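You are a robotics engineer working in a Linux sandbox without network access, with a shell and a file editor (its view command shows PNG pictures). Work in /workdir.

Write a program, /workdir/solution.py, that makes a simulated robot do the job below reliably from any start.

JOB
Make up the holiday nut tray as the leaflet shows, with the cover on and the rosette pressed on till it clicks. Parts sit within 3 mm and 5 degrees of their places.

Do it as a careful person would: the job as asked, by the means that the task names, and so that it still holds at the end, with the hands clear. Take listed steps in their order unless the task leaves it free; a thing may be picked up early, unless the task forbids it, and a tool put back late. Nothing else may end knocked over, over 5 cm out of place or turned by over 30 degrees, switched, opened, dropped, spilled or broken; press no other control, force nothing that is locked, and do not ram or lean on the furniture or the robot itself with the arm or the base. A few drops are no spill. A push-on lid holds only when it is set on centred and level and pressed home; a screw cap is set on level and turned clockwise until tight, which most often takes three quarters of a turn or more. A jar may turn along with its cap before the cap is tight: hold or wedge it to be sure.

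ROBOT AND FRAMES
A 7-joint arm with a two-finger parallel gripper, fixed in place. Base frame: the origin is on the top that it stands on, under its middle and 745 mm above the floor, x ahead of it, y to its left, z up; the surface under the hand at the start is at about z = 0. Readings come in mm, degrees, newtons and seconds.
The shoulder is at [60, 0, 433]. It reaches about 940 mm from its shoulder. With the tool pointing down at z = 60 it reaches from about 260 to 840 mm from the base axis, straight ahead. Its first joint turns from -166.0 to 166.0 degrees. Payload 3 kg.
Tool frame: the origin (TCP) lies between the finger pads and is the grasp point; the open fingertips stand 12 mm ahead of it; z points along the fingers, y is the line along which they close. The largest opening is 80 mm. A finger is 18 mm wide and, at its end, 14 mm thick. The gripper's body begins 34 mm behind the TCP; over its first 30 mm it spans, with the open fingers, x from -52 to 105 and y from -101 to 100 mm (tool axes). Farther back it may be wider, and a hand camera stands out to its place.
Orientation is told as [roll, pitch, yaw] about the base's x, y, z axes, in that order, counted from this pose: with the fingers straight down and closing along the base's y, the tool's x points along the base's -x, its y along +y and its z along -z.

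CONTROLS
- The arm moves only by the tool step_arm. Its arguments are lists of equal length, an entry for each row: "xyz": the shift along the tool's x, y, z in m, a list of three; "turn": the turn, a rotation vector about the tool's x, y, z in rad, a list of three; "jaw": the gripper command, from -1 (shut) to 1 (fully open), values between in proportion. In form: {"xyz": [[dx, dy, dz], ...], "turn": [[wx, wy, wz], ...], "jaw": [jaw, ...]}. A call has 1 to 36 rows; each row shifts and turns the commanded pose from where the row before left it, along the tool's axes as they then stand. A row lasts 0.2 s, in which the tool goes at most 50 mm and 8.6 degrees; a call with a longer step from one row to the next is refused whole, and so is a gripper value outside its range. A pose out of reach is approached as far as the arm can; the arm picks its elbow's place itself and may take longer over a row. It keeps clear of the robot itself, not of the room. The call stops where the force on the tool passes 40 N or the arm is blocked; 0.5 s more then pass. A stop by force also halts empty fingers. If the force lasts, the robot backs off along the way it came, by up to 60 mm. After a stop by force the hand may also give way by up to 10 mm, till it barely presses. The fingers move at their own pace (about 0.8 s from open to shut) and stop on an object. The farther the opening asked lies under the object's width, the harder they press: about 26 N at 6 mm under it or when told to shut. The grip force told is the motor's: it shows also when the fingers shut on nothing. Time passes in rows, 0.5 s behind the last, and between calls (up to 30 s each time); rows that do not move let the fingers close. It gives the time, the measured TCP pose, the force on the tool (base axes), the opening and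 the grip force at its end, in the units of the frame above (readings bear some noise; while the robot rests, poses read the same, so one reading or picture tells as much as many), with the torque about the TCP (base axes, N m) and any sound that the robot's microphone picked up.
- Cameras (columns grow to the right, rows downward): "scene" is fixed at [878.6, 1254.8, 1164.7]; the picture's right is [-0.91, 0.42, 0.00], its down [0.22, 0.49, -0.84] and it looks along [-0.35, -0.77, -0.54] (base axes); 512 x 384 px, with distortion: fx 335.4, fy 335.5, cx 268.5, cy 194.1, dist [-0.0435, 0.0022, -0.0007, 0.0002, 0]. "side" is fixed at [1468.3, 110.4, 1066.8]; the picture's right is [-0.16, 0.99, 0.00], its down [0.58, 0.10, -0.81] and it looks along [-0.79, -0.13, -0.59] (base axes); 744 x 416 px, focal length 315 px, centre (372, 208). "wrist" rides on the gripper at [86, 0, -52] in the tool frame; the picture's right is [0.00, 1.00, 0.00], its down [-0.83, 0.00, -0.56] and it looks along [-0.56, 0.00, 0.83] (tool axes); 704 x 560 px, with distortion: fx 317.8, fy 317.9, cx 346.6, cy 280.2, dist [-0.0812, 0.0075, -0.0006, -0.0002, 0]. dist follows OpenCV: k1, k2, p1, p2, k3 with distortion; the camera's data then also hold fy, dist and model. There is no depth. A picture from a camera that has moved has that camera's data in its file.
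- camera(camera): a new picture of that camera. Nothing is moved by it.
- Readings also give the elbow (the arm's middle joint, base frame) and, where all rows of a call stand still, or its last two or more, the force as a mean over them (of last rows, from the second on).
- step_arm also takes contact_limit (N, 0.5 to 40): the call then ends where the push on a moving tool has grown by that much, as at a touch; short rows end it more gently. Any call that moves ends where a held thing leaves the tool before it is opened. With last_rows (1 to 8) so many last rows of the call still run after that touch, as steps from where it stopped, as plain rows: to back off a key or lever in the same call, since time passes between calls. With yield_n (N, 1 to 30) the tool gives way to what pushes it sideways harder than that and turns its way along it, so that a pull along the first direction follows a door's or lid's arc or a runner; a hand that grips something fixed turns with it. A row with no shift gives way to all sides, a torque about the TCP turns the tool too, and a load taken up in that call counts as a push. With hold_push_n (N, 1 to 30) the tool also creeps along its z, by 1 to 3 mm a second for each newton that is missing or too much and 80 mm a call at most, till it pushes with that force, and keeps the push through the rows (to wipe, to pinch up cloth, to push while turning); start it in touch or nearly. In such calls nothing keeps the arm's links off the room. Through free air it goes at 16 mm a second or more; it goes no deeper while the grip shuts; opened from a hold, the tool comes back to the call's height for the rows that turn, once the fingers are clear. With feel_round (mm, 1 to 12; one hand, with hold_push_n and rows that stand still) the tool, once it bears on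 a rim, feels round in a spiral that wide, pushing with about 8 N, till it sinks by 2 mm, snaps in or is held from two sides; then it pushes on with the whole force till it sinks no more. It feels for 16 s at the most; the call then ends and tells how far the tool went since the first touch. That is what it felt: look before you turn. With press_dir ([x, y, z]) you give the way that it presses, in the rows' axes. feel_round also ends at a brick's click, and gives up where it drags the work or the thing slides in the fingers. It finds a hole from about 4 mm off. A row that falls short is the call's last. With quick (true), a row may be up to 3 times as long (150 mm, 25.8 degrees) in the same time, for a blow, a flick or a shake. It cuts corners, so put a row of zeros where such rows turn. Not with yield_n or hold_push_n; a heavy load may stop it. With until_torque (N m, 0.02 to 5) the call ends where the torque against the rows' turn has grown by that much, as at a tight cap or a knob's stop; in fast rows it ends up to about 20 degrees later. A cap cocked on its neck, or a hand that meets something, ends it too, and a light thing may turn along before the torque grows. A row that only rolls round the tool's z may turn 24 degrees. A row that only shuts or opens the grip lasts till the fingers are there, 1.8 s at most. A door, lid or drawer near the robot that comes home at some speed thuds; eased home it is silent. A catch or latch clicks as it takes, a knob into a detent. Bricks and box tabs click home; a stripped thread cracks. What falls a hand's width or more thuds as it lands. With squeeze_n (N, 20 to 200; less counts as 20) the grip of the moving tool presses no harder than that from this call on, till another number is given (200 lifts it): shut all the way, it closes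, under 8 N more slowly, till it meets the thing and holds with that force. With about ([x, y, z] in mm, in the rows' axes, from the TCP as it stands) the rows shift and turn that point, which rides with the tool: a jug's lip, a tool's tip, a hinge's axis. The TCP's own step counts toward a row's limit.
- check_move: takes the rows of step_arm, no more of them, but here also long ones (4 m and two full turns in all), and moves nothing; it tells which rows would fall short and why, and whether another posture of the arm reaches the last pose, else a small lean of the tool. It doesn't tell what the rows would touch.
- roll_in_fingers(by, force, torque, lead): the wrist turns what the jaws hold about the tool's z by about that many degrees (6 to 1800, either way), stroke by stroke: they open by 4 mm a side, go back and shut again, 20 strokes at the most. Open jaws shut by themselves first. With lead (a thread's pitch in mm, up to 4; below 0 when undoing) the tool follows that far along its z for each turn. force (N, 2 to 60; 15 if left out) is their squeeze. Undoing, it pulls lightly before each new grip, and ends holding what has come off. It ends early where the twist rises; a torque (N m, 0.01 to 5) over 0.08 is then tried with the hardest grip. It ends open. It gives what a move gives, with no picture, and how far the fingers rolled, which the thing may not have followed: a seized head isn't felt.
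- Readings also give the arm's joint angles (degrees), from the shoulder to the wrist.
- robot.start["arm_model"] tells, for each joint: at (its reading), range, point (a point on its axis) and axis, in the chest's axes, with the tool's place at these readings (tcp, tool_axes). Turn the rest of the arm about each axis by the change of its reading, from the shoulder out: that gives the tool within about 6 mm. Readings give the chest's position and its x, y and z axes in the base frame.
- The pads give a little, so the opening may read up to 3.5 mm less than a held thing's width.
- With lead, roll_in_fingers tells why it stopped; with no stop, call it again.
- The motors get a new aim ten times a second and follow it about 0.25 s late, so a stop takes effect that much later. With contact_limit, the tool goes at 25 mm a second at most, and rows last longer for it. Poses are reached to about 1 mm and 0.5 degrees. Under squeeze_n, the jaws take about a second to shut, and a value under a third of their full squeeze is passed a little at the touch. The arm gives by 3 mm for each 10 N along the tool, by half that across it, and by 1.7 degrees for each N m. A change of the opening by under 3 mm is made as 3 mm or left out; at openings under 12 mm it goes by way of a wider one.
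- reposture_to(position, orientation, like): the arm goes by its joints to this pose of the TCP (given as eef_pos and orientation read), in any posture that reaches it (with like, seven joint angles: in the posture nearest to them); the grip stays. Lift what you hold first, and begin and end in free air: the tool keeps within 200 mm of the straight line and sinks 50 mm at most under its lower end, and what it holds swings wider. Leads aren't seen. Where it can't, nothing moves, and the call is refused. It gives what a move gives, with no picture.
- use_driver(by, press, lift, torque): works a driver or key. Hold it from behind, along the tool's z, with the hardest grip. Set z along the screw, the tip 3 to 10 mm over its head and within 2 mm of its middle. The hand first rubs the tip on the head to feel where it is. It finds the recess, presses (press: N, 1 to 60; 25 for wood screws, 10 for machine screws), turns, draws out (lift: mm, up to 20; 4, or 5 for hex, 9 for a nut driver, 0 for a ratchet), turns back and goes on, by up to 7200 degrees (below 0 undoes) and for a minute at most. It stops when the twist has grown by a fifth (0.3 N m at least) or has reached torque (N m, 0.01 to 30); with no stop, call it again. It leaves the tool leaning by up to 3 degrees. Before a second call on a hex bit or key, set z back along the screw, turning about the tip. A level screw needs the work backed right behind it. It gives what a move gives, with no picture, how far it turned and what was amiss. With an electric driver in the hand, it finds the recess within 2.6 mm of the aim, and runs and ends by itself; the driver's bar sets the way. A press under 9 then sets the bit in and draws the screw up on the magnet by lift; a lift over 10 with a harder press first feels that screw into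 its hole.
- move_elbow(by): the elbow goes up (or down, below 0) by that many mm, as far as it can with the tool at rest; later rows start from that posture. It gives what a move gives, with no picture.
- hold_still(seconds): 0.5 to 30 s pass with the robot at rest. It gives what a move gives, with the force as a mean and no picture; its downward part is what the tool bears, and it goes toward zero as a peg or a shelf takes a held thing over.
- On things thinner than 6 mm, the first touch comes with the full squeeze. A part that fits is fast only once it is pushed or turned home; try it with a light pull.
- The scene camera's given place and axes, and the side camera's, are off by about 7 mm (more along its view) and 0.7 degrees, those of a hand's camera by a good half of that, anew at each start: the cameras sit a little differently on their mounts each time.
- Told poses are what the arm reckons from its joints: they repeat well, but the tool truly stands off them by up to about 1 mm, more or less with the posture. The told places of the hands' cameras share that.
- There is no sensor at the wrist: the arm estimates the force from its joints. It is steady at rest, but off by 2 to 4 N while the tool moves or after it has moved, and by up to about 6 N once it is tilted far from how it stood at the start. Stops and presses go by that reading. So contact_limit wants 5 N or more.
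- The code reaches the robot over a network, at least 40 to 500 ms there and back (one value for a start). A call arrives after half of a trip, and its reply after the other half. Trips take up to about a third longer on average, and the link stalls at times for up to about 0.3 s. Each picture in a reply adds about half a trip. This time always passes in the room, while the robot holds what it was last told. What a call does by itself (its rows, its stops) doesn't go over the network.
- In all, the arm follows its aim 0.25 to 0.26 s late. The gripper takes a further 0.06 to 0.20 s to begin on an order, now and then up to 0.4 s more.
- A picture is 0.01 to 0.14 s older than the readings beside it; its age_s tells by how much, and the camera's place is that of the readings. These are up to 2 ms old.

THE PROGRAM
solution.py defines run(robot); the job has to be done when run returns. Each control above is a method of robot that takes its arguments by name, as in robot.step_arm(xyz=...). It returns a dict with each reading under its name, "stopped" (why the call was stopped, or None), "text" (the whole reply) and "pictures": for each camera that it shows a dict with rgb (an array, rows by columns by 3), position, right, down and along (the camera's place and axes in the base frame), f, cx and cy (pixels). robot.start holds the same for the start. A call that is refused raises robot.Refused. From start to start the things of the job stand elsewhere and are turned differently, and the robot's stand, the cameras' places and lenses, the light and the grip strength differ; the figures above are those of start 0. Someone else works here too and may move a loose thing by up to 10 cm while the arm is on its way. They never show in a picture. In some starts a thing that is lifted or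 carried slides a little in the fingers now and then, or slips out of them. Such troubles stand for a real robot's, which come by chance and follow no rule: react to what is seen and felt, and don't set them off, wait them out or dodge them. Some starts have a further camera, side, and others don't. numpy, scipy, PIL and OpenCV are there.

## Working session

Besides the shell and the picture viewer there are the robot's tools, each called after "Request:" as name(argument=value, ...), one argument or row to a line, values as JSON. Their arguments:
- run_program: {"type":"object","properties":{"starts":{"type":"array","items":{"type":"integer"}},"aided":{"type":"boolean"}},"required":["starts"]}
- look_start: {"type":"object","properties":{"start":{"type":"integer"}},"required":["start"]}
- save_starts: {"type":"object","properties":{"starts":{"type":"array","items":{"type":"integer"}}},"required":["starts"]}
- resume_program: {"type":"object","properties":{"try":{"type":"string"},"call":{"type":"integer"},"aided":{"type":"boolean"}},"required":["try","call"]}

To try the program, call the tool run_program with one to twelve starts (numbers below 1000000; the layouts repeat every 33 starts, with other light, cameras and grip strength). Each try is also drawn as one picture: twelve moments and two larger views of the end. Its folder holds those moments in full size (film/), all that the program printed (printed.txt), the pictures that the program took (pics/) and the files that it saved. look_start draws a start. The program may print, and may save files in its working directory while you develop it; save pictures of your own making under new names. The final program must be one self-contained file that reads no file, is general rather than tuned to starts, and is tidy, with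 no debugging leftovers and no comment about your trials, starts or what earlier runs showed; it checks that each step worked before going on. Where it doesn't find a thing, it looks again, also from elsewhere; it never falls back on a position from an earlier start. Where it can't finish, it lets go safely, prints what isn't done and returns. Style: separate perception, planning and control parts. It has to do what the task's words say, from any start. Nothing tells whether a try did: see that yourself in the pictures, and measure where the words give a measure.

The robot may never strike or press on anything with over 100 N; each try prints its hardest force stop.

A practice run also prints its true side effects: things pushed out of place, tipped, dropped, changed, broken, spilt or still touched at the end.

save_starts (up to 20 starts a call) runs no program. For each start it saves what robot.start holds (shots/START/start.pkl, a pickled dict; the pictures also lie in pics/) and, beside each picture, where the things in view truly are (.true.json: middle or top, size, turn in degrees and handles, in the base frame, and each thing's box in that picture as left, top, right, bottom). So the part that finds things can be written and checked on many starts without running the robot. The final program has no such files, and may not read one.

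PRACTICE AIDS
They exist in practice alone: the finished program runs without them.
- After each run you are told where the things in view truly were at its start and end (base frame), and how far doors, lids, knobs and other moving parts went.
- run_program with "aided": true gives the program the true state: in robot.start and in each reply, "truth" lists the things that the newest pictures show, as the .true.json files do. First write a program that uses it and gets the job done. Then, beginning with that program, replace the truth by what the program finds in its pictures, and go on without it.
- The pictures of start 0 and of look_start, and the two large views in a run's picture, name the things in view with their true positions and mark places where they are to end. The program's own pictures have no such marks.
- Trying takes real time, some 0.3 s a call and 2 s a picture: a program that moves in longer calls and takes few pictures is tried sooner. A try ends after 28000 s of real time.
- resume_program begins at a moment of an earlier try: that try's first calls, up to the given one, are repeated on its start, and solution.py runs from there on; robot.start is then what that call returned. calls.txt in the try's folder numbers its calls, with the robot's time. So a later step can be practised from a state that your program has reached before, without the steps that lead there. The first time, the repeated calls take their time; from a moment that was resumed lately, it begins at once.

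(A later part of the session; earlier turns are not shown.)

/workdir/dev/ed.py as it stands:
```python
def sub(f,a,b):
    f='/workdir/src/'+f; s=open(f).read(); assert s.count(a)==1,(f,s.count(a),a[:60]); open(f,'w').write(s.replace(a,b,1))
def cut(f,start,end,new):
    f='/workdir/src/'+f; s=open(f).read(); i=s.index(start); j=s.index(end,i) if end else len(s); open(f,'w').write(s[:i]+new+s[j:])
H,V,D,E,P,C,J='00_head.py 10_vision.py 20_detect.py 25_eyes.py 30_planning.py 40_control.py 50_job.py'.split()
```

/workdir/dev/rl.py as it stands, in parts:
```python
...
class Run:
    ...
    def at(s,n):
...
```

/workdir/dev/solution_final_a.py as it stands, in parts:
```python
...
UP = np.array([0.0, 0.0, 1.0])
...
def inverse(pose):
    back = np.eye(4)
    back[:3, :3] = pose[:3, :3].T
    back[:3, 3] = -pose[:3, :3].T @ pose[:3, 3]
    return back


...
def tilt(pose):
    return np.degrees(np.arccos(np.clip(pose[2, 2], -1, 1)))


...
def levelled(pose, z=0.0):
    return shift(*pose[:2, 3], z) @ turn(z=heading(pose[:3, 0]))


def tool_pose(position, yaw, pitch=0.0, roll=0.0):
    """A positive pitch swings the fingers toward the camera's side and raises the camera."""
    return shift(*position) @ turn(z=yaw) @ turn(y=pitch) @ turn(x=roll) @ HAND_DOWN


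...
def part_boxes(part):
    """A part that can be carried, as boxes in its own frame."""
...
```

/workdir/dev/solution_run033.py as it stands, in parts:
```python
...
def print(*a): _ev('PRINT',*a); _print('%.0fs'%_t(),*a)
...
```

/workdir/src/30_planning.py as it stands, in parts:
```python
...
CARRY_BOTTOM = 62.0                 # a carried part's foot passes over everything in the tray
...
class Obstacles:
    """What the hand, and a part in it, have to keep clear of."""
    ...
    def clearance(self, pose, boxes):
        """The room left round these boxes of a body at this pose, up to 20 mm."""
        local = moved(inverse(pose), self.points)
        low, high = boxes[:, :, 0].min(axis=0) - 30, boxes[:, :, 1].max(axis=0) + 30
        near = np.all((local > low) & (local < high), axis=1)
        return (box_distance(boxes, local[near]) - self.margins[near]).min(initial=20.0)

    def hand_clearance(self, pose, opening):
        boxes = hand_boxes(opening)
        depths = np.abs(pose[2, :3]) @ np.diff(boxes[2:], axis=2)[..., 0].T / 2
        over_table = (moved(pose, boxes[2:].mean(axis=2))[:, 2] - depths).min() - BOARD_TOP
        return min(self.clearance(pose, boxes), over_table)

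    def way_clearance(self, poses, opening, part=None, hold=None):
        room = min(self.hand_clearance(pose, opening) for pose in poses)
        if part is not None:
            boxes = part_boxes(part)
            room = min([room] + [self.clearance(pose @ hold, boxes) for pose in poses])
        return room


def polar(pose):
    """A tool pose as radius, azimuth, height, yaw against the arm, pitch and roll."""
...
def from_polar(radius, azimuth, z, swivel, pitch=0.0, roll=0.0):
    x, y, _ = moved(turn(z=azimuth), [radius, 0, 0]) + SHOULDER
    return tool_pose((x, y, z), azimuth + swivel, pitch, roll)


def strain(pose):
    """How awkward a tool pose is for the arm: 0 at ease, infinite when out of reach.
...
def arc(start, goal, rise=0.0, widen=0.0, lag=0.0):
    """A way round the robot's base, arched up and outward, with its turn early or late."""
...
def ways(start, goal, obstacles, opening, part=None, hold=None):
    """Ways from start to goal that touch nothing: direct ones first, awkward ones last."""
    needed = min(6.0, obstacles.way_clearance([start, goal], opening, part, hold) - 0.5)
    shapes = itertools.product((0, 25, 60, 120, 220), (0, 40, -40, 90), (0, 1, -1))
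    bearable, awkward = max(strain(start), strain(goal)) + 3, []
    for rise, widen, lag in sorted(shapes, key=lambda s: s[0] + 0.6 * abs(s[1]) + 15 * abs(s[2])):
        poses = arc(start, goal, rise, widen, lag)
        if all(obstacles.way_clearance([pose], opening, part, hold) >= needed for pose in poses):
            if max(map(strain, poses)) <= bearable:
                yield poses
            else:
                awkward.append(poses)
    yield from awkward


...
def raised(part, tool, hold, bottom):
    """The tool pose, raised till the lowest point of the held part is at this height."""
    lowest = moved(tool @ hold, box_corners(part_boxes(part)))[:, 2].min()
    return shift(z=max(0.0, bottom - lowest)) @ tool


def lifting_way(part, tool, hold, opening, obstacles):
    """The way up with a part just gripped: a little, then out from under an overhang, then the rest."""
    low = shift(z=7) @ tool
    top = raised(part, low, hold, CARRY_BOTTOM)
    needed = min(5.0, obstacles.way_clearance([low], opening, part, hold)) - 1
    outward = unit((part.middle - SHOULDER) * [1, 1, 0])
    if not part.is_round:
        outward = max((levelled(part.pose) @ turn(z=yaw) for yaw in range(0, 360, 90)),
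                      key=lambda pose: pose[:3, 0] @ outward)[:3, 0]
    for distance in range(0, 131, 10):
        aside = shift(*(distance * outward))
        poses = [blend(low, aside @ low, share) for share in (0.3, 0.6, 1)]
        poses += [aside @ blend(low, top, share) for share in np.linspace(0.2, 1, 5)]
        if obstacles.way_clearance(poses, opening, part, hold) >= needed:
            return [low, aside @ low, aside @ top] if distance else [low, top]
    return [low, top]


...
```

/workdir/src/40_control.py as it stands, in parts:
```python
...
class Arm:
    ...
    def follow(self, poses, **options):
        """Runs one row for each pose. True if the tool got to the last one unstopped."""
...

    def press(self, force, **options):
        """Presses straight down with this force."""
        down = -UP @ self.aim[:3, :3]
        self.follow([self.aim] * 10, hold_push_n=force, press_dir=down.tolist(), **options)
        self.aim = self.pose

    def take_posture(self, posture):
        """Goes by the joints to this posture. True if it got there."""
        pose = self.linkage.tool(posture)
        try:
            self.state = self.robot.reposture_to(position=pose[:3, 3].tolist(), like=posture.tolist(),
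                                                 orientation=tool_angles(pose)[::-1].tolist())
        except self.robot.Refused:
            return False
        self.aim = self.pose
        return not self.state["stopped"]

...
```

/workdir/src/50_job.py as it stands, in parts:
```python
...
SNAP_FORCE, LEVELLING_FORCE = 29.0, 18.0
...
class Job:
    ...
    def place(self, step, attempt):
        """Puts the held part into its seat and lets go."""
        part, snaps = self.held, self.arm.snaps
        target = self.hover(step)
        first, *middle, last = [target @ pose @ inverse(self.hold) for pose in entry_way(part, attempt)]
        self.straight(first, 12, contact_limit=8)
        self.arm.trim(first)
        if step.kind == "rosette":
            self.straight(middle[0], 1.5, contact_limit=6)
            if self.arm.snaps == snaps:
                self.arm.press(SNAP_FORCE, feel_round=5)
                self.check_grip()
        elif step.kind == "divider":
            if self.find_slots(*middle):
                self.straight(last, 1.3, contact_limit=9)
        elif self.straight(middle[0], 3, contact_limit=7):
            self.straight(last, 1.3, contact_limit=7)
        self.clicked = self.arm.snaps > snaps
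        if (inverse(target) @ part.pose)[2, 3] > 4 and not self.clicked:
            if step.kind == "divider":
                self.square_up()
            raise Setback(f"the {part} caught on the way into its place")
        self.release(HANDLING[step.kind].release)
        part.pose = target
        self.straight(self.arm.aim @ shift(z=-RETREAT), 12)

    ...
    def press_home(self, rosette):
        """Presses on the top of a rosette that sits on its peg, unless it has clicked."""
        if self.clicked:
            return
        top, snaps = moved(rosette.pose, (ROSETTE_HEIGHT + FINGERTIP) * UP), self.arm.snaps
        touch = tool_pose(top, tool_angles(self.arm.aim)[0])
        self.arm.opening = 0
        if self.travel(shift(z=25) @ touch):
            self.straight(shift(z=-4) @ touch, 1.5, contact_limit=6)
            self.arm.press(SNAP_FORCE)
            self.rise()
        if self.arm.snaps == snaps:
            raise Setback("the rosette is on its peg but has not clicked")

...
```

```bash
cd /workdir/dev; python3 - <<'E'
from rl import *
r=Run('038_start134'); view,sc,eyes=r.at(276)
cup=[p for p in sc.parts if p.variety=='purple'][0]
tool=tool_pose((471.2,397.5,39.7),109.1,-5.1,13.9); hold=inverse(tool)@cup.pose
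start=tool_pose((471.4,398,102.7),109.1,-5.1,13.9)
goal=from_polar(268,-12,51+48,64,0,0)
ob=Obstacles(sc,[cup])
print('leaflet',np.round(sc.leaflet[0][:3,3]),sc.leaflet[1])
for rise in (0,25):
    P=arc(start,goal,rise)
    print(rise,[ (round(ob.hand_clearance(p,0)),round(ob.clearance(p@hold,part_boxes(cup))),round(strain(p))) for p in P])
E
```

```text
leaflet [ 476. -152.   -0.] 459.2713936112924
0 [(20, 20, 0), (20, 20, 0), (20, 20, 0), (20, 20, 0), (20, 20, 0), (20, 20, 0), (20, 20, 0), (16, 20, 0), (15, 20, 0), (20, 20, 0), (9, 20, 0), (-14, 20, 0), (-19, 20, 0), (-16, 17, 0), (-13, 20, 0), (-3, 20, 0), (8, 20, 0), (19, 16, 0), (20, 10, 0), (20, 9, 0), (20, 10, 0), (20, 10, 0), (20, 10, 1), (20, 13, 5)]
25 [(20, 20, 0), (20, 20, 0), (20, 20, 0), (20, 20, 0), (20, 20, 0), (20, 20, 0), (20, 20, 0), (20, 20, 0), (20, 20, 0), (20, 20, 0), (9, 20, 0), (-13, 20, 0), (-16, 20, 0), (-11, 20, 0), (-1, 20, 0), (7, 20, 0), (20, 20, 0), (20, 20, 0), (20, 20, 0), (20, 20, 0), (20, 20, 0), (20, 20, 0), (20, 18, 2), (20, 13, 5)]
```

```bash
cd /workdir; cat > solution.py <<'E'
import numpy as np
def run(robot):
    def show(tag,r): print(tag,r['eef_pos'],'F',r['contact_force'],(r['stopped'] or '')[:75],np.round(r['joint angles'],1).tolist()); return r
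    def go(zs,**k): return robot.step_arm(xyz=[[0,0,z/1000] for z in zs],turn=[[0,0,0]]*len(zs),jaw=[-1]*len(zs),**k)
    def up(r):
        for _ in range(2):
            d=130-r['eef_pos'][2]
            if d<3: return r
            r=show(' rise',go([-d/4,-d/2,-d/4]))
        return r
    def press():
        show(' touch',go([1.5]*18,contact_limit=6)); return show(' press',go([0]*10,hold_push_n=29))
    print('as is'); up(robot.start)
    print('as is again'); up(press())
    for i in range(2):
        print('relax'); press(); up(show(' relax',go([0]*6,hold_push_n=2)))
    print('slow'); press(); up(show(' slow',go([-1.5]*8)))
    print('as is again'); up(press())
E
```

```text
(no output)
```

Request:
resume_program(
  try="038_start146",
  call=456,
)

```text
start 146: the program ran to its end; ended at 921 s after 22 calls; force stops 4, the hardest at 80 N; side effects: none; picture: runs/039_start146/film.png
truly, at the start (base frame, mm): marble tray middle [234.0, -185.0, 18.0], turned -136.0 degrees; long divider middle [393.0, -54.0, 19.0], turned -45.0 degrees; short divider middle [169.0, -327.0, 19.0], turned -45.0 degrees; long divider middle [366.0, -81.0, 19.0], turned -45.0 degrees; short divider middle [142.0, -354.0, 19.0], turned -45.0 degrees; hazelnut cup middle [489.0, 55.0, 27.0], turned -133.0 degrees; chickpea cup middle [329.0, 196.0, 19.0], turned -35.0 degrees; pistachio cup middle [503.0, -64.0, 27.0], turned -135.0 degrees; raisin cup middle [383.0, 68.0, 27.0], turned -7.0 degrees; turkish delight cup middle [656.0, 20.0, 27.0], turned 78.0 degrees; raisin cup middle [559.0, -8.0, 27.0], turned -135.0 degrees; pistachio cup middle [594.0, 98.0, 27.0], turned 90.0 degrees; chickpea cup middle [443.0, -4.0, 27.0], turned -135.0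 degrees; hazelnut cup middle [474.0, 183.0, 27.0], turned -62.0 degrees; tray cover middle [11.0, -436.0, 42.0], turned -135.0 degrees; parts board middle [467.0, 21.0, 8.0], turned -135.0 degrees
truly, at the end (base frame, mm): marble tray middle [261.0, -212.0, 18.0], turned -137.0 degrees; long divider middle [281.0, -233.0, 25.0], turned -137.0 degrees; short divider middle [238.0, -235.0, 25.0], turned -47.0 degrees; long divider middle [241.0, -191.0, 25.0], turned -137.0 degrees; short divider middle [284.0, -191.0, 25.0], turned -47.0 degrees; hazelnut cup middle [347.0, -210.0, 33.0], turned -180.0 degrees; chickpea cup middle [221.0, -170.0, 33.0], turned -122.0 degrees; pistachio cup middle [268.0, -128.0, 33.0], turned -162.0 degrees; raisin cup middle [214.0, -256.0, 33.0], turned -64.0 degrees; turkish delight cup middle [262.0, -212.0, 33.0], turned 31.0 degrees; raisin cup middle [307.0, -169.0, 33.0], turned -170.0 degrees; pistachio cup middle [253.0, -298.0, 33.0], turned 23.0 degrees; chickpea cup middle [301.0, -253.0, 33.0], turned 177.0 degrees; hazelnut cup middle [175.0, -214.0, 33.0], turned -158.0 degrees; tray cover middle [260.0, -212.0, 48.0], turned -137.0 degrees; rosette middle [260.0, -212.0, 85.0], turned 135.0 degrees
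force on the tool changed by as much as was asked; t [-47.0, 18.2, -0.2, 170.1, -1.4, -8.2, -169.8]
 press [260.0, -211.9, 108.4] F [-5.8, 5.1, 29.2]  [-46.8, 18.3, -0.4, 170.1, -1.6, -8.5, -169.6]
 rise [260.4, -212.2, 108.7] F [-1.8, 1.0, 0.3] stopped in row 2: the force on the tool passed its limit at 61 N (the readi [-46.9, 18.1, -0.4, 170.0, -1.9, -8.0, -169.4]
 rise [260.2, -212.5, 129.6] F [-1.9, 0.0, -0.4]  [-47.5, 11.9, -0.1, 171.7, -2.6, -3.7, -168.9]
relax
 touch [260.3, -212.5, 108.7] F [-1.7, 0.9, 0.4] stopped in row 16: the force on the tool changed by as much as was asked; t [-46.8, 18.2, -0.9, 170.0, -3.0, -8.1, -168.6]
 press [260.5, -212.8, 108.4] F [-6.4, 4.7, 28.7]  [-46.6, 18.3, -1.1, 169.9, -3.1, -8.4, -168.5]
 relax [260.5, -212.8, 108.5] F [-2.3, 0.3, 1.5]  [-46.7, 18.2, -1.1, 169.9, -3.4, -8.1, -168.3]
 rise [260.4, -212.7, 130.0] F [-1.7, 0.7, -1.5]  [-47.5, 11.9, -0.6, 171.7, -4.2, -3.6, -167.8]
relax
 touch [260.5, -212.8, 108.5] F [-0.9, 0.7, 0.2] stopped in row 16: the force on the tool changed by as much as was asked; t [-46.5, 18.2, -1.5, 169.9, -4.4, -8.1, -167.5]
 press [260.6, -212.8, 108.3] F [-5.3, 4.9, 29.0]  [-46.3, 18.4, -1.7, 169.9, -4.6, -8.3, -167.4]
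 relax [260.6, -212.8, 108.4] F [-0.6, 0.4, 1.3]  [-46.4, 18.2, -1.7, 169.9, -4.8, -8.1, -167.2]
 rise [260.2, -212.6, 130.1] F [-1.5, 1.0, -1.5]  [-47.5, 11.9, -1.0, 171.7, -5.8, -3.6, -166.7]
slow
 touch [260.9, -212.6, 108.6] F [-1.9, 1.1, 2.7] stopped in row 16: the force on the tool changed by as much as was asked; t [-46.2, 18.2, -2.1, 169.8, -5.9, -8.1, -166.4]
 press [261.0, -212.6, 108.5] F [-5.5, 3.1, 29.2]  [-45.8, 18.4, -2.5, 169.9, -5.9, -8.4, -166.3]
 slow [261.2, -213.1, 108.8] F [-2.4, 0.5, 0.1] stopped in row 2: the force on the tool passed its limit at 68 N (the readi [-46.1, 18.2, -2.3, 169.7, -6.3, -7.9, -166.1]
 rise [261.2, -213.3, 129.9] F [-1.1, 0.0, -0.9]  [-47.4, 12.0, -1.5, 171.5, -7.3, -3.5, -165.5]
as is again
 touch [260.9, -213.8, 108.4] F [-1.6, 0.8, 1.0] stopped in row 16: the force on the tool changed by as much as was asked; t [-46.1, 18.3, -2.8, 169.7, -7.3, -8.0, -165.4]
 press [261.0, -213.8, 108.3] F [-5.5, 5.4, 29.3]  [-45.9, 18.4, -2.9, 169.7, -7.5, -8.1, -165.3]
 rise [261.3, -214.2, 109.6] F [-1.3, -0.9, -0.2] stopped in row 3: the force on the tool passed its limit at 62 N (the readi [-46.1, 18.1, -2.9, 169.6, -7.8, -7.7, -165.1]
 rise [261.6, -214.1, 128.9] F [-1.4, 0.8, 0.1]  [-47.5, 12.3, -1.9, 171.2, -8.8, -3.6, -164.5]
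```

```bash
cd /workdir; grep -E "SITS .*cup|NUDGE|fit tray" runs/038_start139/events.txt | sed 's/, /,/g; s/\.0\([],]\)/\1/g; s/  */ /g' | grep -E "green|^ ?(69|70|71|72|73|74)[0-9]" | cut -c1-170; cd dev; python3 - <<'E'
from rl import *
r=Run('038_start139')
for n in list(r.v)[20:]:
    T=r.v[n]['truth'] or []
    print(n,[ (t['name'][:6],t['centre'][:2],t['yaw']) for t in T if ('pistachio' in t['name'] and t['centre'][1]<-80) or 'marble' in t['name']], end=' | ') if n%3==0 else None
E
```

```text
 445.9 #230 SITS green cup 0.7 q0.93 [0.95,0.91] shown1.00 [-0.5,-0.3,0.2,-0,-0.3,0] err[-0.2,-0.4,0.7] tilt 0.3/0
 618.9 #326 SITS green cup 1.2 q0.92 [0.89,0.95] shown1.00 [-0.8,0.2,0.3,-0.5,-0.6,0] err[0.1,-0.6,-0.1] tilt 0.8/0
 697.0 #368 fit tray q0.96 [0.96] shown0.32 moved [-0.7,0.5,-0.2,-0,0,0] err[-0.8,0.4,-0.1] tilt 0.0/0 dyaw -0.1
 697.0 #368 SITS red cup 1.2 q0.95 [0.95,0.95] shown1.00 [1.3,-0.6,0.3,-0.3,-0.4,0] err[0.2,-0.4,0.2] tilt 0.5/0
 708.6 #374 fit tray q0.97 [0.99,0.96] shown0.98 moved [-0.2,-0.2,-0.3,-0,0,-0.1] err[-1,0.2,-0.5] tilt 0.0/0 dyaw -0.2
 708.6 #374 SITS red cup 0.8 q0.96 [0.94,0.98] shown2.00 [0.7,-0.3,-0,-0,0,-0] err[-0.1,0.3,-0.5] tilt 0.1/0
 708.6 #374 SITS blue cup 0.2 q0.90 [0.94,0.87] shown2.00 [0.2,0.2,0.1,0.1,-0.1,0] err[-0.7,0.3,-0.3] tilt 0.2/0
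 708.6 #374 SITS green cup 0.6 q0.94 [0.92,0.95] shown2.00 [-0.4,0,0.2,0.6,-0.3,0] err[-0.3,-0.4,-0.3] tilt 0.6/0
 708.6 #374 SITS white cup 0.1 q0.96 [0.95,0.96] shown1.89 [-0,0.1,0.1,0.3,0.3,-0] err[-0.9,-0.4,-0.3] tilt 0.4/0
 708.6 #374 SITS purple cup 1.4 q0.77 [0.96,0.59] shown2.00 [0.3,-1.1,0.4,0.7,-0.4,0] err[0.1,-0.1,-0.1] tilt 0.8/0
 708.6 #374 SITS white cup 0.3 q0.97 [0.97,0.98] shown2.00 [-0,0.5,0.4,0.3,-0.2,0] err[-0.1,0.1,-0.1] tilt 0.4/0
 708.6 #374 SITS green cup 1.4 q0.93 [0.92,0.94] shown1.89 [-1.5,0.4,0.1,-0.3,0.5,0] err[-0.4,-0.8,-0.4] tilt 0.6/0
 708.6 #374 SITS blue cup 1.6 q0.96 [0.94,0.98] shown1.90 [1.5,0.1,0.3,-0.4,0.2,-0] err[-0.6,-0.6,-0.1] tilt 0.4/0
 708.6 #374 SITS red cup 1.1 q0.96 [0.97,0.95] shown2.00 [1,-0.2,0.4,0,0.1,-0] err[-0.2,-0.5,-0.1] tilt 0.1/0
 728.2 #387 fit tray q0.77 [0.69,0.85] shown0.92 moved [-0,0.2,0.3,-0,-0,0] err[-1,0.4,-0.2] tilt 0.0/0 dyaw -0.2
 728.2 #387 fit tray q0.77 [0.69,0.84] shown0.92 moved [0,0,0,-0,0,-0] err[-1,0.4,-0.2] tilt 0.0/0 dyaw -0.2
 741.8 #396 fit tray q0.83 [0.78,0.89] shown1.00 moved [0.1,0.8,-0.7,0,-0,-0.1] err[-0.9,1.2,-0.9] tilt 0.0/0 dyaw -0.2
90 [('marble', [340.0, -63.0], -2.0)] | 135 [('marble', [340.0, -63.0], -2.0)] | 144 [('marble', [340.0, -63.0], -2.0)] | 213 [('marble', [340.0, -63.0], -2.0)] | 222 [('marble', [340.0, -63.0], -2.0)] | 234 [('marble', [340.0, -63.0], -2.0)] | 243 [('marble', [340.0, -63.0], -2.0)] | 255 [('marble', [340.0, -63.0], -2.0)] | 264 [('marble', [340.0, -63.0], -2.0)] | 276 [('marble', [340.0, -63.0], -2.0)] | 285 [('marble', [340.0, -63.0], -2.0)] | 309 [('marble', [340.0, -63.0], -2.0)] | 318 [('marble', [340.0, -63.0], -2.0), ('pistac', [273.0, -118.0], -111.0)] | 330 [('marble', [340.0, -63.0], -2.0), ('pistac', [272.0, -116.0], -111.0)] | 339 [('marble',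 [340.0, -63.0], -2.0), ('pistac', [272.0, -116.0], -111.0)] | 351 [('marble', [340.0, -63.0], -2.0), ('pistac', [272.0, -116.0], -111.0)] | 360 [('marble', [340.0, -63.0], -2.0), ('pistac', [272.0, -116.0], -111.0)] | 378 [('marble', [340.0, -63.0], -2.0), ('pistac', [272.0, -116.0], -111.0)] | 387 [('marble', [340.0, -63.0], -2.0), ('pistac', [272.0, -116.0], -111.0)] | 396 [('marble', [340.0, -63.0], -2.0), ('pistac', [272.0, -116.0], -111.0)] | 420 [('marble', [340.0, -63.0], -2.0), ('pistac', [272.0, -116.0], -111.0)] | 
```

```bash
cd /workdir/dev; cat > e1.py <<'E'
from ed import *
cut(C,'    def press(self, force','    def take_posture','''    def press(self, force, **options):
        """Presses straight down with this force, and eases off: a move out of a push starts with a jolt."""
        down = (-UP @ self.aim[:3, :3]).tolist()
        self.follow([self.aim] * 10, hold_push_n=force, press_dir=down, **options)
        self.aim = self.pose
        if self.load < -6:
            self.follow([self.aim] * 6, hold_push_n=2, press_dir=down)
            self.aim = self.pose

''')
sub(J,'''            self.arm.press(SNAP_FORCE)
            self.rise()''','''            if self.arm.snaps == snaps:
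                self.arm.press(SNAP_FORCE)
            self.rise()''')
sub(P,'''    for rise, widen, lag in sorted(shapes, key=lambda s: s[0] + 0.6 * abs(s[1]) + 15 * abs(s[2])):''',
'''    climb = 1 if part is None else 3       # a part is carried as low as it can be
    for rise, widen, lag in sorted(shapes, key=lambda s: climb * s[0] + 0.6 * abs(s[1]) + 15 * abs(s[2])):''')
sub(P,'''    top = raised(part, low, hold, CARRY_BOTTOM)
''','''    top = raised(part, low, hold, CARRY_BOTTOM)
    upright = levelled(top @ hold, CARRY_BOTTOM) @ inverse(hold)
    if part.kind == "cup" and 4 < tilt(part.pose) < 25 and strain(upright) <= strain(top) \\
            and obstacles.way_clearance([upright], opening, part, hold) > 6:
        top = upright
''')
E
python3 e1.py; python3 - <<'E'
import os; os.system('cd /workdir; ./mk')
E
python3 - <<'E'
from rl import *
r=Run('038_start134'); view,sc,eyes=r.at(276)
cup=[p for p in sc.parts if p.variety=='purple'][0]
tool=tool_pose((471.2,397.5,39.7),109.1,-5.1,13.9); hold=inverse(tool)@cup.pose
ob=Obstacles(sc,[cup])
way=lifting_way(cup,tool,hold,44.9,ob); print([np.round(polar(p),0).tolist() for p in way])
goal=from_polar(268,-12,51+48,64,0,0)
for P in itertools.islice(ways(way[-1],goal,ob,0,cup,hold),3): print([np.round(polar(p)[[0,2,3]]).astype(int).tolist() for p in P[::4]])
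E
```

```text
2548 lines
[[572.0, 44.0, 47.0, 65.0, -5.0, 14.0], [565.0, 45.0, 99.0, 65.0, -0.0, -1.0]]
[[565, 99, 65], [492, 99, 65], [426, 99, 65], [370, 99, 64], [326, 99, 64], [291, 99, 64]]
[[565, 99, 65], [492, 99, 65], [426, 99, 65], [370, 99, 65], [326, 99, 65], [291, 99, 64]]
[[565, 99, 65], [492, 99, 65], [426, 99, 64], [370, 99, 64], [326, 99, 64], [291, 99, 64]]
```

Request:
run_program(
  starts=[165,166,168,169,193,196],
  aided=true,
)

```text
start 165: the program ran to its end; ended at 861 s after 410 calls; force stops 0; side effects: none; picture: runs/040_start165/film.png
truly, at the start (base frame, mm): marble tray middle [460.0, 94.0, 18.0], turned -137.0 degrees; long divider middle [605.0, 229.0, 19.0], turned -45.0 degrees; short divider middle [381.0, -44.0, 19.0], turned -45.0 degrees; long divider middle [578.0, 202.0, 19.0], turned -45.0 degrees; short divider middle [354.0, -71.0, 19.0], turned -45.0 degrees; hazelnut cup middle [711.0, 335.0, 27.0], turned -135.0 degrees; chickpea cup middle [660.0, 413.0, 27.0], turned 52.0 degrees; pistachio cup middle [712.0, 482.0, 27.0], turned -148.0 degrees; raisin cup middle [550.0, 378.0, 25.0], turned -52.0 degrees; turkish delight cup middle [822.0, 345.0, 27.0], turned -90.0 degrees; raisin cup middle [795.0, 246.0, 27.0], turned 144.0 degrees; pistachio cup middle [768.0, 392.0, 27.0], turned -135.0 degrees; chickpea cup middle [615.0, 321.0, 27.0], turned -171.0 degrees; hazelnut cup middle [601.0, 493.0, 19.0], turned 143.0 degrees; tray cover middle [267.0, -204.0, 42.0], turned 133.0 degrees; rosette middle [280.0, 57.0, 19.0], turned -135.0 degrees
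truly, at the end (base frame, mm): marble tray middle [460.0, 94.0, 18.0], turned -137.0 degrees; long divider middle [480.0, 73.0, 25.0], turned 43.0 degrees; short divider middle [437.0, 72.0, 25.0], turned -47.0 degrees; long divider middle [441.0, 115.0, 25.0], turned -137.0 degrees; short divider middle [484.0, 116.0, 25.0], turned -47.0 degrees; hazelnut cup middle [374.0, 93.0, 33.0], turned -143.0 degrees; chickpea cup middle [421.0, 135.0, 33.0], turned 35.0 degrees; pistachio cup middle [452.0, 8.0, 33.0], turned -116.0 degrees; raisin cup middle [507.0, 138.0, 33.0], turned -70.0 degrees; turkish delight cup middle [461.0, 94.0, 33.0], turned -177.0 degrees; raisin cup middle [413.0, 50.0, 33.0], turned 137.0 degrees; pistachio cup middle [470.0, 179.0, 33.0], turned -162.0 degrees; chickpea cup middle [498.0, 52.0, 33.0], turned 162.0 degrees; hazelnut cup middle [545.0, 96.0, 33.0], turned 115.0 degrees; tray cover middle [460.0, 95.0, 48.0], turned -137.0 degrees; rosette middle [460.0, 95.0, 85.0], turned -133.0 degrees
860s The tray is made up.
JUDGE OK worst 2.1 
calls 409 pics 63 cpu 100

start 166: the program ran to its end; ended at 697 s after 417 calls; force stops 0; side effects: none; picture: runs/040_start166/film.png
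truly, at the start (base frame, mm): marble tray middle [387.0, -271.0, 18.0], turned 180.0 degrees; long divider middle [590.0, -266.0, 19.0], turned -90.0 degrees; short divider middle [238.0, -301.0, 19.0], turned -90.0 degrees; long divider middle [552.0, -266.0, 19.0], turned -90.0 degrees; short divider middle [200.0, -301.0, 19.0], turned -90.0 degrees; hazelnut cup middle [740.0, -266.0, 27.0], turned 180.0 degrees; chickpea cup middle [793.0, -31.0, 19.0], turned -85.0 degrees; pistachio cup middle [675.0, -368.0, 27.0], turned -92.0 degrees; raisin cup middle [660.0, -181.0, 27.0], turned 180.0 degrees; turkish delight cup middle [820.0, -351.0, 27.0], turned 180.0 degrees; raisin cup middle [748.0, -396.0, 27.0], turned -135.0 degrees; pistachio cup middle [835.0, -262.0, 27.0], turned -79.0 degrees; chickpea cup middle [660.0, -266.0, 27.0], turned 180.0 degrees; hazelnut cup middle [740.0, -181.0, 27.0], turned 180.0 degrees; tray cover middle [50.0, -266.0, 42.0], turned 180.0 degrees; rosette middle [221.0, -132.0, 19.0], turned 27.0 degrees
truly, at the end (base frame, mm): marble tray middle [387.0, -271.0, 18.0], turned 180.0 degrees; long divider middle [388.0, -300.0, 25.0], turned 0.0 degrees; short divider middle [355.0, -271.0, 25.0], turned -90.0 degrees; long divider middle [387.0, -242.0, 25.0], turned 180.0 degrees; short divider middle [420.0, -271.0, 25.0], turned -90.0 degrees; hazelnut cup middle [452.0, -327.0, 33.0], turned 160.0 degrees; chickpea cup middle [386.0, -213.0, 33.0], turned -105.0 degrees; pistachio cup middle [323.0, -328.0, 33.0], turned -112.0 degrees; raisin cup middle [451.0, -271.0, 33.0], turned 179.0 degrees; turkish delight cup middle [387.0, -271.0, 33.0], turned 90.0 degrees; raisin cup middle [323.0, -271.0, 33.0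], turned -85.0 degrees; pistachio cup middle [452.0, -214.0, 33.0], turned -129.0 degrees; chickpea cup middle [388.0, -328.0, 33.0], turned 160.0 degrees; hazelnut cup middle [323.0, -213.0, 33.0], turned 160.0 degrees; tray cover middle [388.0, -272.0, 48.0], turned 180.0 degrees; rosette middle [388.0, -272.0, 85.0], turned 13.0 degrees
697s The tray is made up.
JUDGE OK worst 1.4 
calls 416 pics 63 cpu 101

start 168: the program ran to its end; ended at 702 s after 411 calls; force stops 0; side effects: none; picture: runs/040_start168/film.png
truly, at the start (base frame, mm): marble tray middle [500.0, 56.0, 18.0], turned -137.0 degrees; long divider middle [641.0, 194.0, 19.0], turned -45.0 degrees; short divider middle [416.0, -80.0, 19.0], turned -45.0 degrees; long divider middle [614.0, 167.0, 19.0], turned -45.0 degrees; short divider middle [390.0, -107.0, 19.0], turned -45.0 degrees; hazelnut cup middle [742.0, 320.0, 27.0], turned -37.0 degrees; chickpea cup middle [690.0, 385.0, 27.0], turned -94.0 degrees; pistachio cup middle [536.0, 305.0, 23.0], turned 38.0 degrees; raisin cup middle [634.0, 313.0, 27.0], turned 169.0 degrees; turkish delight cup middle [825.0, 354.0, 27.0], turned 162.0 degrees; raisin cup middle [840.0, 221.0, 27.0], turned -169.0 degrees; pistachio cup middle [786.0, 159.0, 27.0], turned -168.0 degrees; chickpea cup middle [690.0, 243.0, 27.0], turned -135.0 degrees; hazelnut cup middle [575.0, 502.0, 19.0], turned -112.0 degrees; tray cover middle [259.0, -188.0, 42.0], turned -135.0 degrees; rosette middle [303.0, 6.0, 19.0], turned -135.0 degrees
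truly, at the end (base frame, mm): marble tray middle [500.0, 56.0, 18.0], turned -137.0 degrees; long divider middle [519.0, 35.0, 25.0], turned 43.0 degrees; short divider middle [477.0, 34.0, 25.0], turned -47.0 degrees; long divider middle [480.0, 77.0, 25.0], turned -137.0 degrees; short divider middle [523.0, 78.0, 25.0], turned -47.0 degrees; hazelnut cup middle [414.0, 54.0, 33.0], turned -55.0 degrees; chickpea cup middle [462.0, 97.0, 33.0], turned -122.0 degrees; pistachio cup middle [491.0, -29.0, 33.0], turned 1.0 degrees; raisin cup middle [547.0, 99.0, 33.0], turned 152.0 degrees; turkish delight cup middle [500.0, 56.0, 33.0], turned 51.0 degrees; raisin cup middle [453.0, 13.0, 33.0], turned 114.0 degrees; pistachio cup middle [508.0, 141.0, 33.0], turned -164.0 degrees; chickpea cup middle [539.0, 14.0, 33.0], turned -152.0 degrees; hazelnut cup middle [586.0, 57.0, 33.0], turned -150.0 degrees; tray cover middle [499.0, 56.0, 48.0], turned -137.0 degrees; rosette middle [499.0, 56.0, 85.0], turned -133.0 degrees
169s Setback: the long divider caught on the way into its place.
702s The tray is made up.
JUDGE OK worst 1.1 
calls 410 pics 63 cpu 100

start 169: the program ran to its end; ended at 657 s after 390 calls; force stops 0; side effects: none; picture: runs/040_start169/film.png
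truly, at the start (base frame, mm): marble tray middle [471.0, 17.0, 18.0], turned -135.0 degrees; long divider middle [605.0, 159.0, 19.0], turned -45.0 degrees; short divider middle [381.0, -115.0, 19.0], turned -45.0 degrees; long divider middle [578.0, 132.0, 19.0], turned -45.0 degrees; short divider middle [354.0, -142.0, 19.0], turned -45.0 degrees; hazelnut cup middle [486.0, 250.0, 24.0], turned 55.0 degrees; chickpea cup middle [627.0, 398.0, 23.0], turned 52.0 degrees; pistachio cup middle [753.0, 123.0, 27.0], turned -106.0 degrees; raisin cup middle [730.0, 272.0, 27.0], turned 99.0 degrees; turkish delight cup middle [841.0, 273.0, 27.0], turned 136.0 degrees; raisin cup middle [798.0, 192.0, 27.0], turned -76.0 degrees; pistachio cup middle [798.0, 335.0, 27.0], turned 89.0 degrees; chickpea cup middle [655.0, 208.0, 27.0], turned -135.0 degrees; hazelnut cup middle [557.0, 367.0, 19.0], turned 20.0 degrees; tray cover middle [223.0, -223.0, 42.0], turned -135.0 degrees; rosette middle [258.0, 14.0, 11.0], turned 155.0 degrees
truly, at the end (base frame, mm): marble tray middle [471.0, 17.0, 18.0], turned -135.0 degrees; long divider middle [491.0, -3.0, 25.0], turned 45.0 degrees; short divider middle [448.0, -5.0, 25.0], turned -45.0 degrees; long divider middle [451.0, 37.0, 25.0], turned -135.0 degrees; short divider middle [494.0, 40.0, 25.0], turned -45.0 degrees; hazelnut cup middle [385.0, 13.0, 33.0], turned 31.0 degrees; chickpea cup middle [511.0, -24.0, 33.0], turned 27.0 degrees; pistachio cup middle [466.0, -68.0, 33.0], turned -122.0 degrees; raisin cup middle [516.0, 62.0, 33.0], turned 115.0 degrees; turkish delight cup middle [470.0, 17.0, 33.0], turned 51.0 degrees; raisin cup middle [425.0, -27.0, 33.0], turned -60.0 degrees; pistachio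 cup middle [476.0, 102.0, 33.0], turned 51.0 degrees; chickpea cup middle [430.0, 58.0, 33.0], turned -150.0 degrees; hazelnut cup middle [556.0, 23.0, 33.0], turned -15.0 degrees; tray cover middle [471.0, 16.0, 48.0], turned -135.0 degrees; rosette middle [471.0, 16.0, 85.0], turned 160.0 degrees
657s The tray is made up.
JUDGE OK worst 1.5 
calls 389 pics 62 cpu 102

start 193: the program ran to its end; ended at 749 s after 416 calls; force stops 0; side effects: none; picture: runs/040_start193/film.png
truly, at the start (base frame, mm): marble tray middle [447.0, 36.0, 18.0], turned -137.0 degrees; long divider middle [605.0, 159.0, 19.0], turned -45.0 degrees; short divider middle [381.0, -115.0, 19.0], turned -45.0 degrees; long divider middle [578.0, 132.0, 19.0], turned -45.0 degrees; short divider middle [354.0, -142.0, 19.0], turned -45.0 degrees; hazelnut cup middle [711.0, 265.0, 27.0], turned -135.0 degrees; chickpea cup middle [500.0, 404.0, 19.0], turned -60.0 degrees; pistachio cup middle [725.0, 382.0, 27.0], turned -136.0 degrees; raisin cup middle [561.0, 293.0, 27.0], turned 146.0 degrees; turkish delight cup middle [880.0, 221.0, 24.0], turned 149.0 degrees; raisin cup middle [824.0, 281.0, 27.0], turned -36.0 degrees; pistachio cup middle [768.0, 321.0, 27.0], turned -135.0 degrees; chickpea cup middle [655.0, 208.0, 27.0], turned -135.0 degrees; hazelnut cup middle [640.0, 323.0, 27.0], turned -150.0 degrees; tray cover middle [223.0, -223.0, 42.0], turned -135.0 degrees; rosette middle [256.0, -6.0, 19.0], turned 123.0 degrees
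truly, at the end (base frame, mm): marble tray middle [447.0, 36.0, 18.0], turned -137.0 degrees; long divider middle [467.0, 14.0, 25.0], turned 43.0 degrees; short divider middle [424.0, 14.0, 25.0], turned -47.0 degrees; long divider middle [428.0, 57.0, 25.0], turned -137.0 degrees; short divider middle [470.0, 58.0, 25.0], turned -47.0 degrees; hazelnut cup middle [533.0, 38.0, 33.0], turned -152.0 degrees; chickpea cup middle [409.0, 78.0, 33.0], turned -87.0 degrees; pistachio cup middle [438.0, -50.0, 33.0], turned -173.0 degrees; raisin cup middle [494.0, 79.0, 33.0], turned 155.0 degrees; turkish delight cup middle [447.0, 36.0, 33.0], turned 51.0 degrees; raisin cup middle [400.0, -7.0, 33.0], turned -123.0 degrees; pistachio cup middle [456.0, 121.0, 33.0], turned -112.0 degrees; chickpea cup middle [487.0, -6.0, 33.0], turned -151.0 degrees; hazelnut cup middle [361.0, 34.0, 33.0], turned -167.0 degrees; tray cover middle [447.0, 37.0, 48.0], turned -137.0 degrees; rosette middle [447.0, 37.0, 85.0], turned 126.0 degrees
749s The tray is made up.
JUDGE OK worst 1.3 
calls 415 pics 64 cpu 109

start 196: the program ran to its end; ended at 701 s after 434 calls; force stops 0; side effects: none; picture: runs/040_start196/film.png
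truly, at the start (base frame, mm): marble tray middle [339.0, -303.0, 18.0], turned 177.0 degrees; long divider middle [540.0, -316.0, 19.0], turned -90.0 degrees; short divider middle [188.0, -351.0, 19.0], turned -90.0 degrees; long divider middle [502.0, -316.0, 19.0], turned -90.0 degrees; short divider middle [150.0, -351.0, 19.0], turned -90.0 degrees; hazelnut cup middle [690.0, -316.0, 27.0], turned 180.0 degrees; chickpea cup middle [774.0, -214.0, 27.0], turned 11.0 degrees; pistachio cup middle [763.0, -299.0, 27.0], turned -7.0 degrees; raisin cup middle [607.0, -215.0, 27.0], turned -93.0 degrees; turkish delight cup middle [773.0, -444.0, 27.0], turned 143.0 degrees; raisin cup middle [603.0, -447.0, 27.0], turned 157.0 degrees; pistachio cup middle [780.0, -367.0, 27.0], turned 103.0 degrees; chickpea cup middle [595.0, -311.0, 27.0], turned -35.0 degrees; hazelnut cup middle [677.0, -77.0, 19.0], turned 158.0 degrees; tray cover middle [0.0, -316.0, 42.0], turned 180.0 degrees; rosette middle [157.0, -193.0, 19.0], turned -44.0 degrees
truly, at the end (base frame, mm): marble tray middle [339.0, -302.0, 18.0], turned 177.0 degrees; long divider middle [341.0, -274.0, 25.0], turned 177.0 degrees; short divider middle [307.0, -300.0, 25.0], turned -93.0 degrees; long divider middle [337.0, -331.0, 25.0], turned -3.0 degrees; short divider middle [371.0, -305.0, 25.0], turned -93.0 degrees; hazelnut cup middle [400.0, -362.0, 33.0], turned 157.0 degrees; chickpea cup middle [337.0, -360.0, 33.0], turned -21.0 degrees; pistachio cup middle [272.0, -356.0, 33.0], turned -30.0 degrees; raisin cup middle [275.0, -299.0, 33.0], turned -119.0 degrees; turkish delight cup middle [339.0, -303.0, 33.0], turned 50.0 degrees; raisin cup middle [403.0, -307.0, 33.0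], turned 154.0 degrees; pistachio cup middle [406.0, -249.0, 33.0], turned 75.0 degrees; chickpea cup middle [343.0, -245.0, 33.0], turned -58.0 degrees; hazelnut cup middle [278.0, -242.0, 33.0], turned 110.0 degrees; tray cover middle [339.0, -302.0, 48.0], turned 177.0 degrees; rosette middle [339.0, -302.0, 85.0], turned -27.0 degrees
320s Setback: the blue cup slipped out of the fingers.
701s The tray is made up.
JUDGE OK worst 1.7 
calls 433 pics 68 cpu 118
```

```bash
cd /workdir; ./sum 040 150 | grep -v -E "NUDGE|q0.00|SITS .*cup [12]\.[0-9]" | head -40; ./mk final; awk 'length>110' solution.py | wc -l; cp solution.py dev/solution_final_b.py; rm -rf dev/src_final_b; cp -r src dev/src_final_b
cat > judge <<'E'
#!/usr/bin/env python3
"""stdin lines: start tx ty yaw | 4 dividers x y z yaw (L S L S) | 9 cups x y z (R B G W P W G B R) | cover x y z yaw | rosette x y z"""
import sys,numpy as np
for line in sys.stdin:
    if not line.strip(): continue
    a,d,c,cv,ro=[np.array(p.split(),float) for p in line.split('|')]
    t,yaw=a[1:3],np.radians(a[3]); R=np.array([[np.cos(yaw),-np.sin(yaw)],[np.sin(yaw),np.cos(yaw)]])
    loc=lambda p:np.r_[(p[:2]-t)@R,p[2]]
    seats={'L':[(0,28.5,25),(0,-28.5,25)],'S':[(32,0,25),(-32,0,25)],'C':[(0,0,48)],'O':[(0,0,85)]}
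    for r,row in enumerate(('RBG','WPW','GBR')):
        for k,ch in enumerate(row): seats.setdefault(ch,[]).append(((k-1)*64,(1-r)*57,33))
    items=list(zip('LSLS',d.reshape(4,4)))+list(zip('RBGWPWGBR',c.reshape(9,3)))+[('C',cv),('O',ro)]
    errs=[min(np.linalg.norm(loc(p)-s) for s in seats[k]) for k,p in items]
    ang=[abs((p[3]-a[3]-(90 if k=='S' else 0)+90)%180-90) for k,p in items if k in 'LSC']
    print(int(a[0]),'OK' if max(errs)<3 and max(ang)<5 else 'BAD','worst %.1f mm (%s), %.0f deg'%(max(errs),items[int(np.argmax(errs))][0],max(ang)))
E
chmod +x judge
```

```text
== 040_start165 layout 0  860.2 #
    336.9 #148 hand red cup q0.58 [0.68,0.47] slid [-0.7,0.6,0.3,0.4,0.1,0] doubt [0.3,0.3,0.3,0.8,0.2,0] err[-0.3,0.8,0.2] tilt 0.4/0 gap 44.5
    599.2 #277 POSTURE True [-44,0,36,125,-99,0,-86] [-43,-0,34,125,-96,0,-88]
    602.7 #278 POSTURE True [-8,20,0,75,0,85,-184] [-10,20,2,75,-0,85,-184]
    807.9 #383 SITS cover 2.1 q0.94 [0.93,0.95] shown0.94 [0.4,-0.2,0.4,-0.7,0.2,-0.1] err[-0.7,0.2,-0.6] tilt 0.8/0 dyaw -0.4
    812.3 #385 POSTURE True [102,0,-75,125,66,0,-162] [104,-0,-77,126,62,-0,-158]
    815.7 #386 POSTURE True [27,20,0,75,0,85,-96] [26,20,1,75,-0,85,-96]
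== 040_start166 layout 1  696.7 #
    620.0 #369 hand cover q0.57 [0.19,0.73,0.78] slid [-0.4,0.1,0.5,-0.5,-0.1,-0.1] doubt [0.2,0.1,0.1,0.1,0.1,0] err[1.2,-0.9,1.1] tilt 0.6/0 dyaw -0.0 
    631.3 #377 SITS cover 1.2 q0.86 [0.76,0.96] shown1.00 [-0.9,-0,-1.8,0.2,0.2,-0] err[1.6,0.5,-3] tilt 0.3/0 dyaw -0.1
    634.4 #379 POSTURE True [37,0,-73,125,54,0,9] [33,-0,-69,125,54,0,9]
    637.2 #380 POSTURE True [-36,20,0,75,0,85,64] [-36,20,-0,75,0,85,64]
    662.7 #398 hand rosette q0.91 [0.91] slid [0.2,-0.1,2.4,-0.2,0,-0] doubt [0.7,0.6,0.4,1.6,0.2,0] err[3.6,-3.8,2.3] tilt 0.5/0 gap 40.5
== 040_start168 layout 3  702.0 #
    136.1 #80 hand long divider q0.71 [0.97,0.5,0.67] slid [-0.2,1.7,-0,-0,0,-0.1] doubt [0.1,0.1,0.5,0.1,0.1,0.1] err[-0.8,2.4,8] tilt 0.2/0 dyaw -0.3 g
== 040_start169 layout 4  656.8 #
    75.9 #47 fit red cup q0.31 [0.31,0] shown0.03 moved [0.2,-0.1,-0.1,-0,-0.2,-0] err[-1.3,1.9,-1] tilt 15.7/15
    399.4 #220 SITS white cup 3.2 q0.95 [0.95,0.95] shown1.00 [-2.5,-2.3,0.2,-0.2,0.3,0] err[-0.6,0.9,0.1] tilt 0.3/0
    457.0 #258 fit white cup q0.59 [0.53,0.64] shown1.00 moved [1.6,-5.7,1.6,-5.6,-2.4,-0] err[-1.8,-1.6,1.1] tilt 6.6/0
    474.1 #267 hand white cup q0.83 [0.78,0.88] slid [4.7,1.1,-0.1,0.6,-5.8,-0.2] doubt [0.4,0.3,0.3,0.6,0.4,0] err[-0.1,-0.4,0.2] tilt 6.0/7 gap 45.2
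== 040_start193 layout 28  748.7 #
    130.1 #70 recognise blue cup True 1 [720.8,157.5,26.8] err[-1.2,-0.5,-0.2] tilt 0.0/0
    711.5 #392 SITS cover 1.8 q0.96 [0.97,0.94] shown1.00 [-1,-0.5,-0.5,-0.7,-0,-0] err[0,0.3,-1.1] tilt 0.7/0 dyaw -0.3
== 040_start196 layout 31  700.7 #
    205.4 #117 fit short divider q0.97 [0.97] shown1.00 moved [0.2,-1.1,0,-0,0,0] err[0.3,-0,-4] tilt 0.5/0 dyaw -0.0
    219.1 #126 hand short divider q0.75 [0.83,0,0.67] slid [1.4,1,0.1,-0,-0,0] doubt [0.1,0.1,0.5,0.1,0.1,0.1] err[0.2,-1.3,-4] tilt 0.1/0 dyaw -0.1 gap 
    254.2 #140 recognise blue cup True 1 [585.3,-390.1,25.5] err[1.3,0.9,-1.5] tilt 2.7/0
    319.2 #181 stop stopped in row 1: the held thing left the tool heard None [773.1,-214.8,98.8] F [-0.6,0.8,0.4] gap 21.2
    333.7 #191 recognise blue cup True 3 [781.9,-215.4,26.8] err[0.9,0.6,-0.2] tilt 1.7/0
2461 lines
0
```

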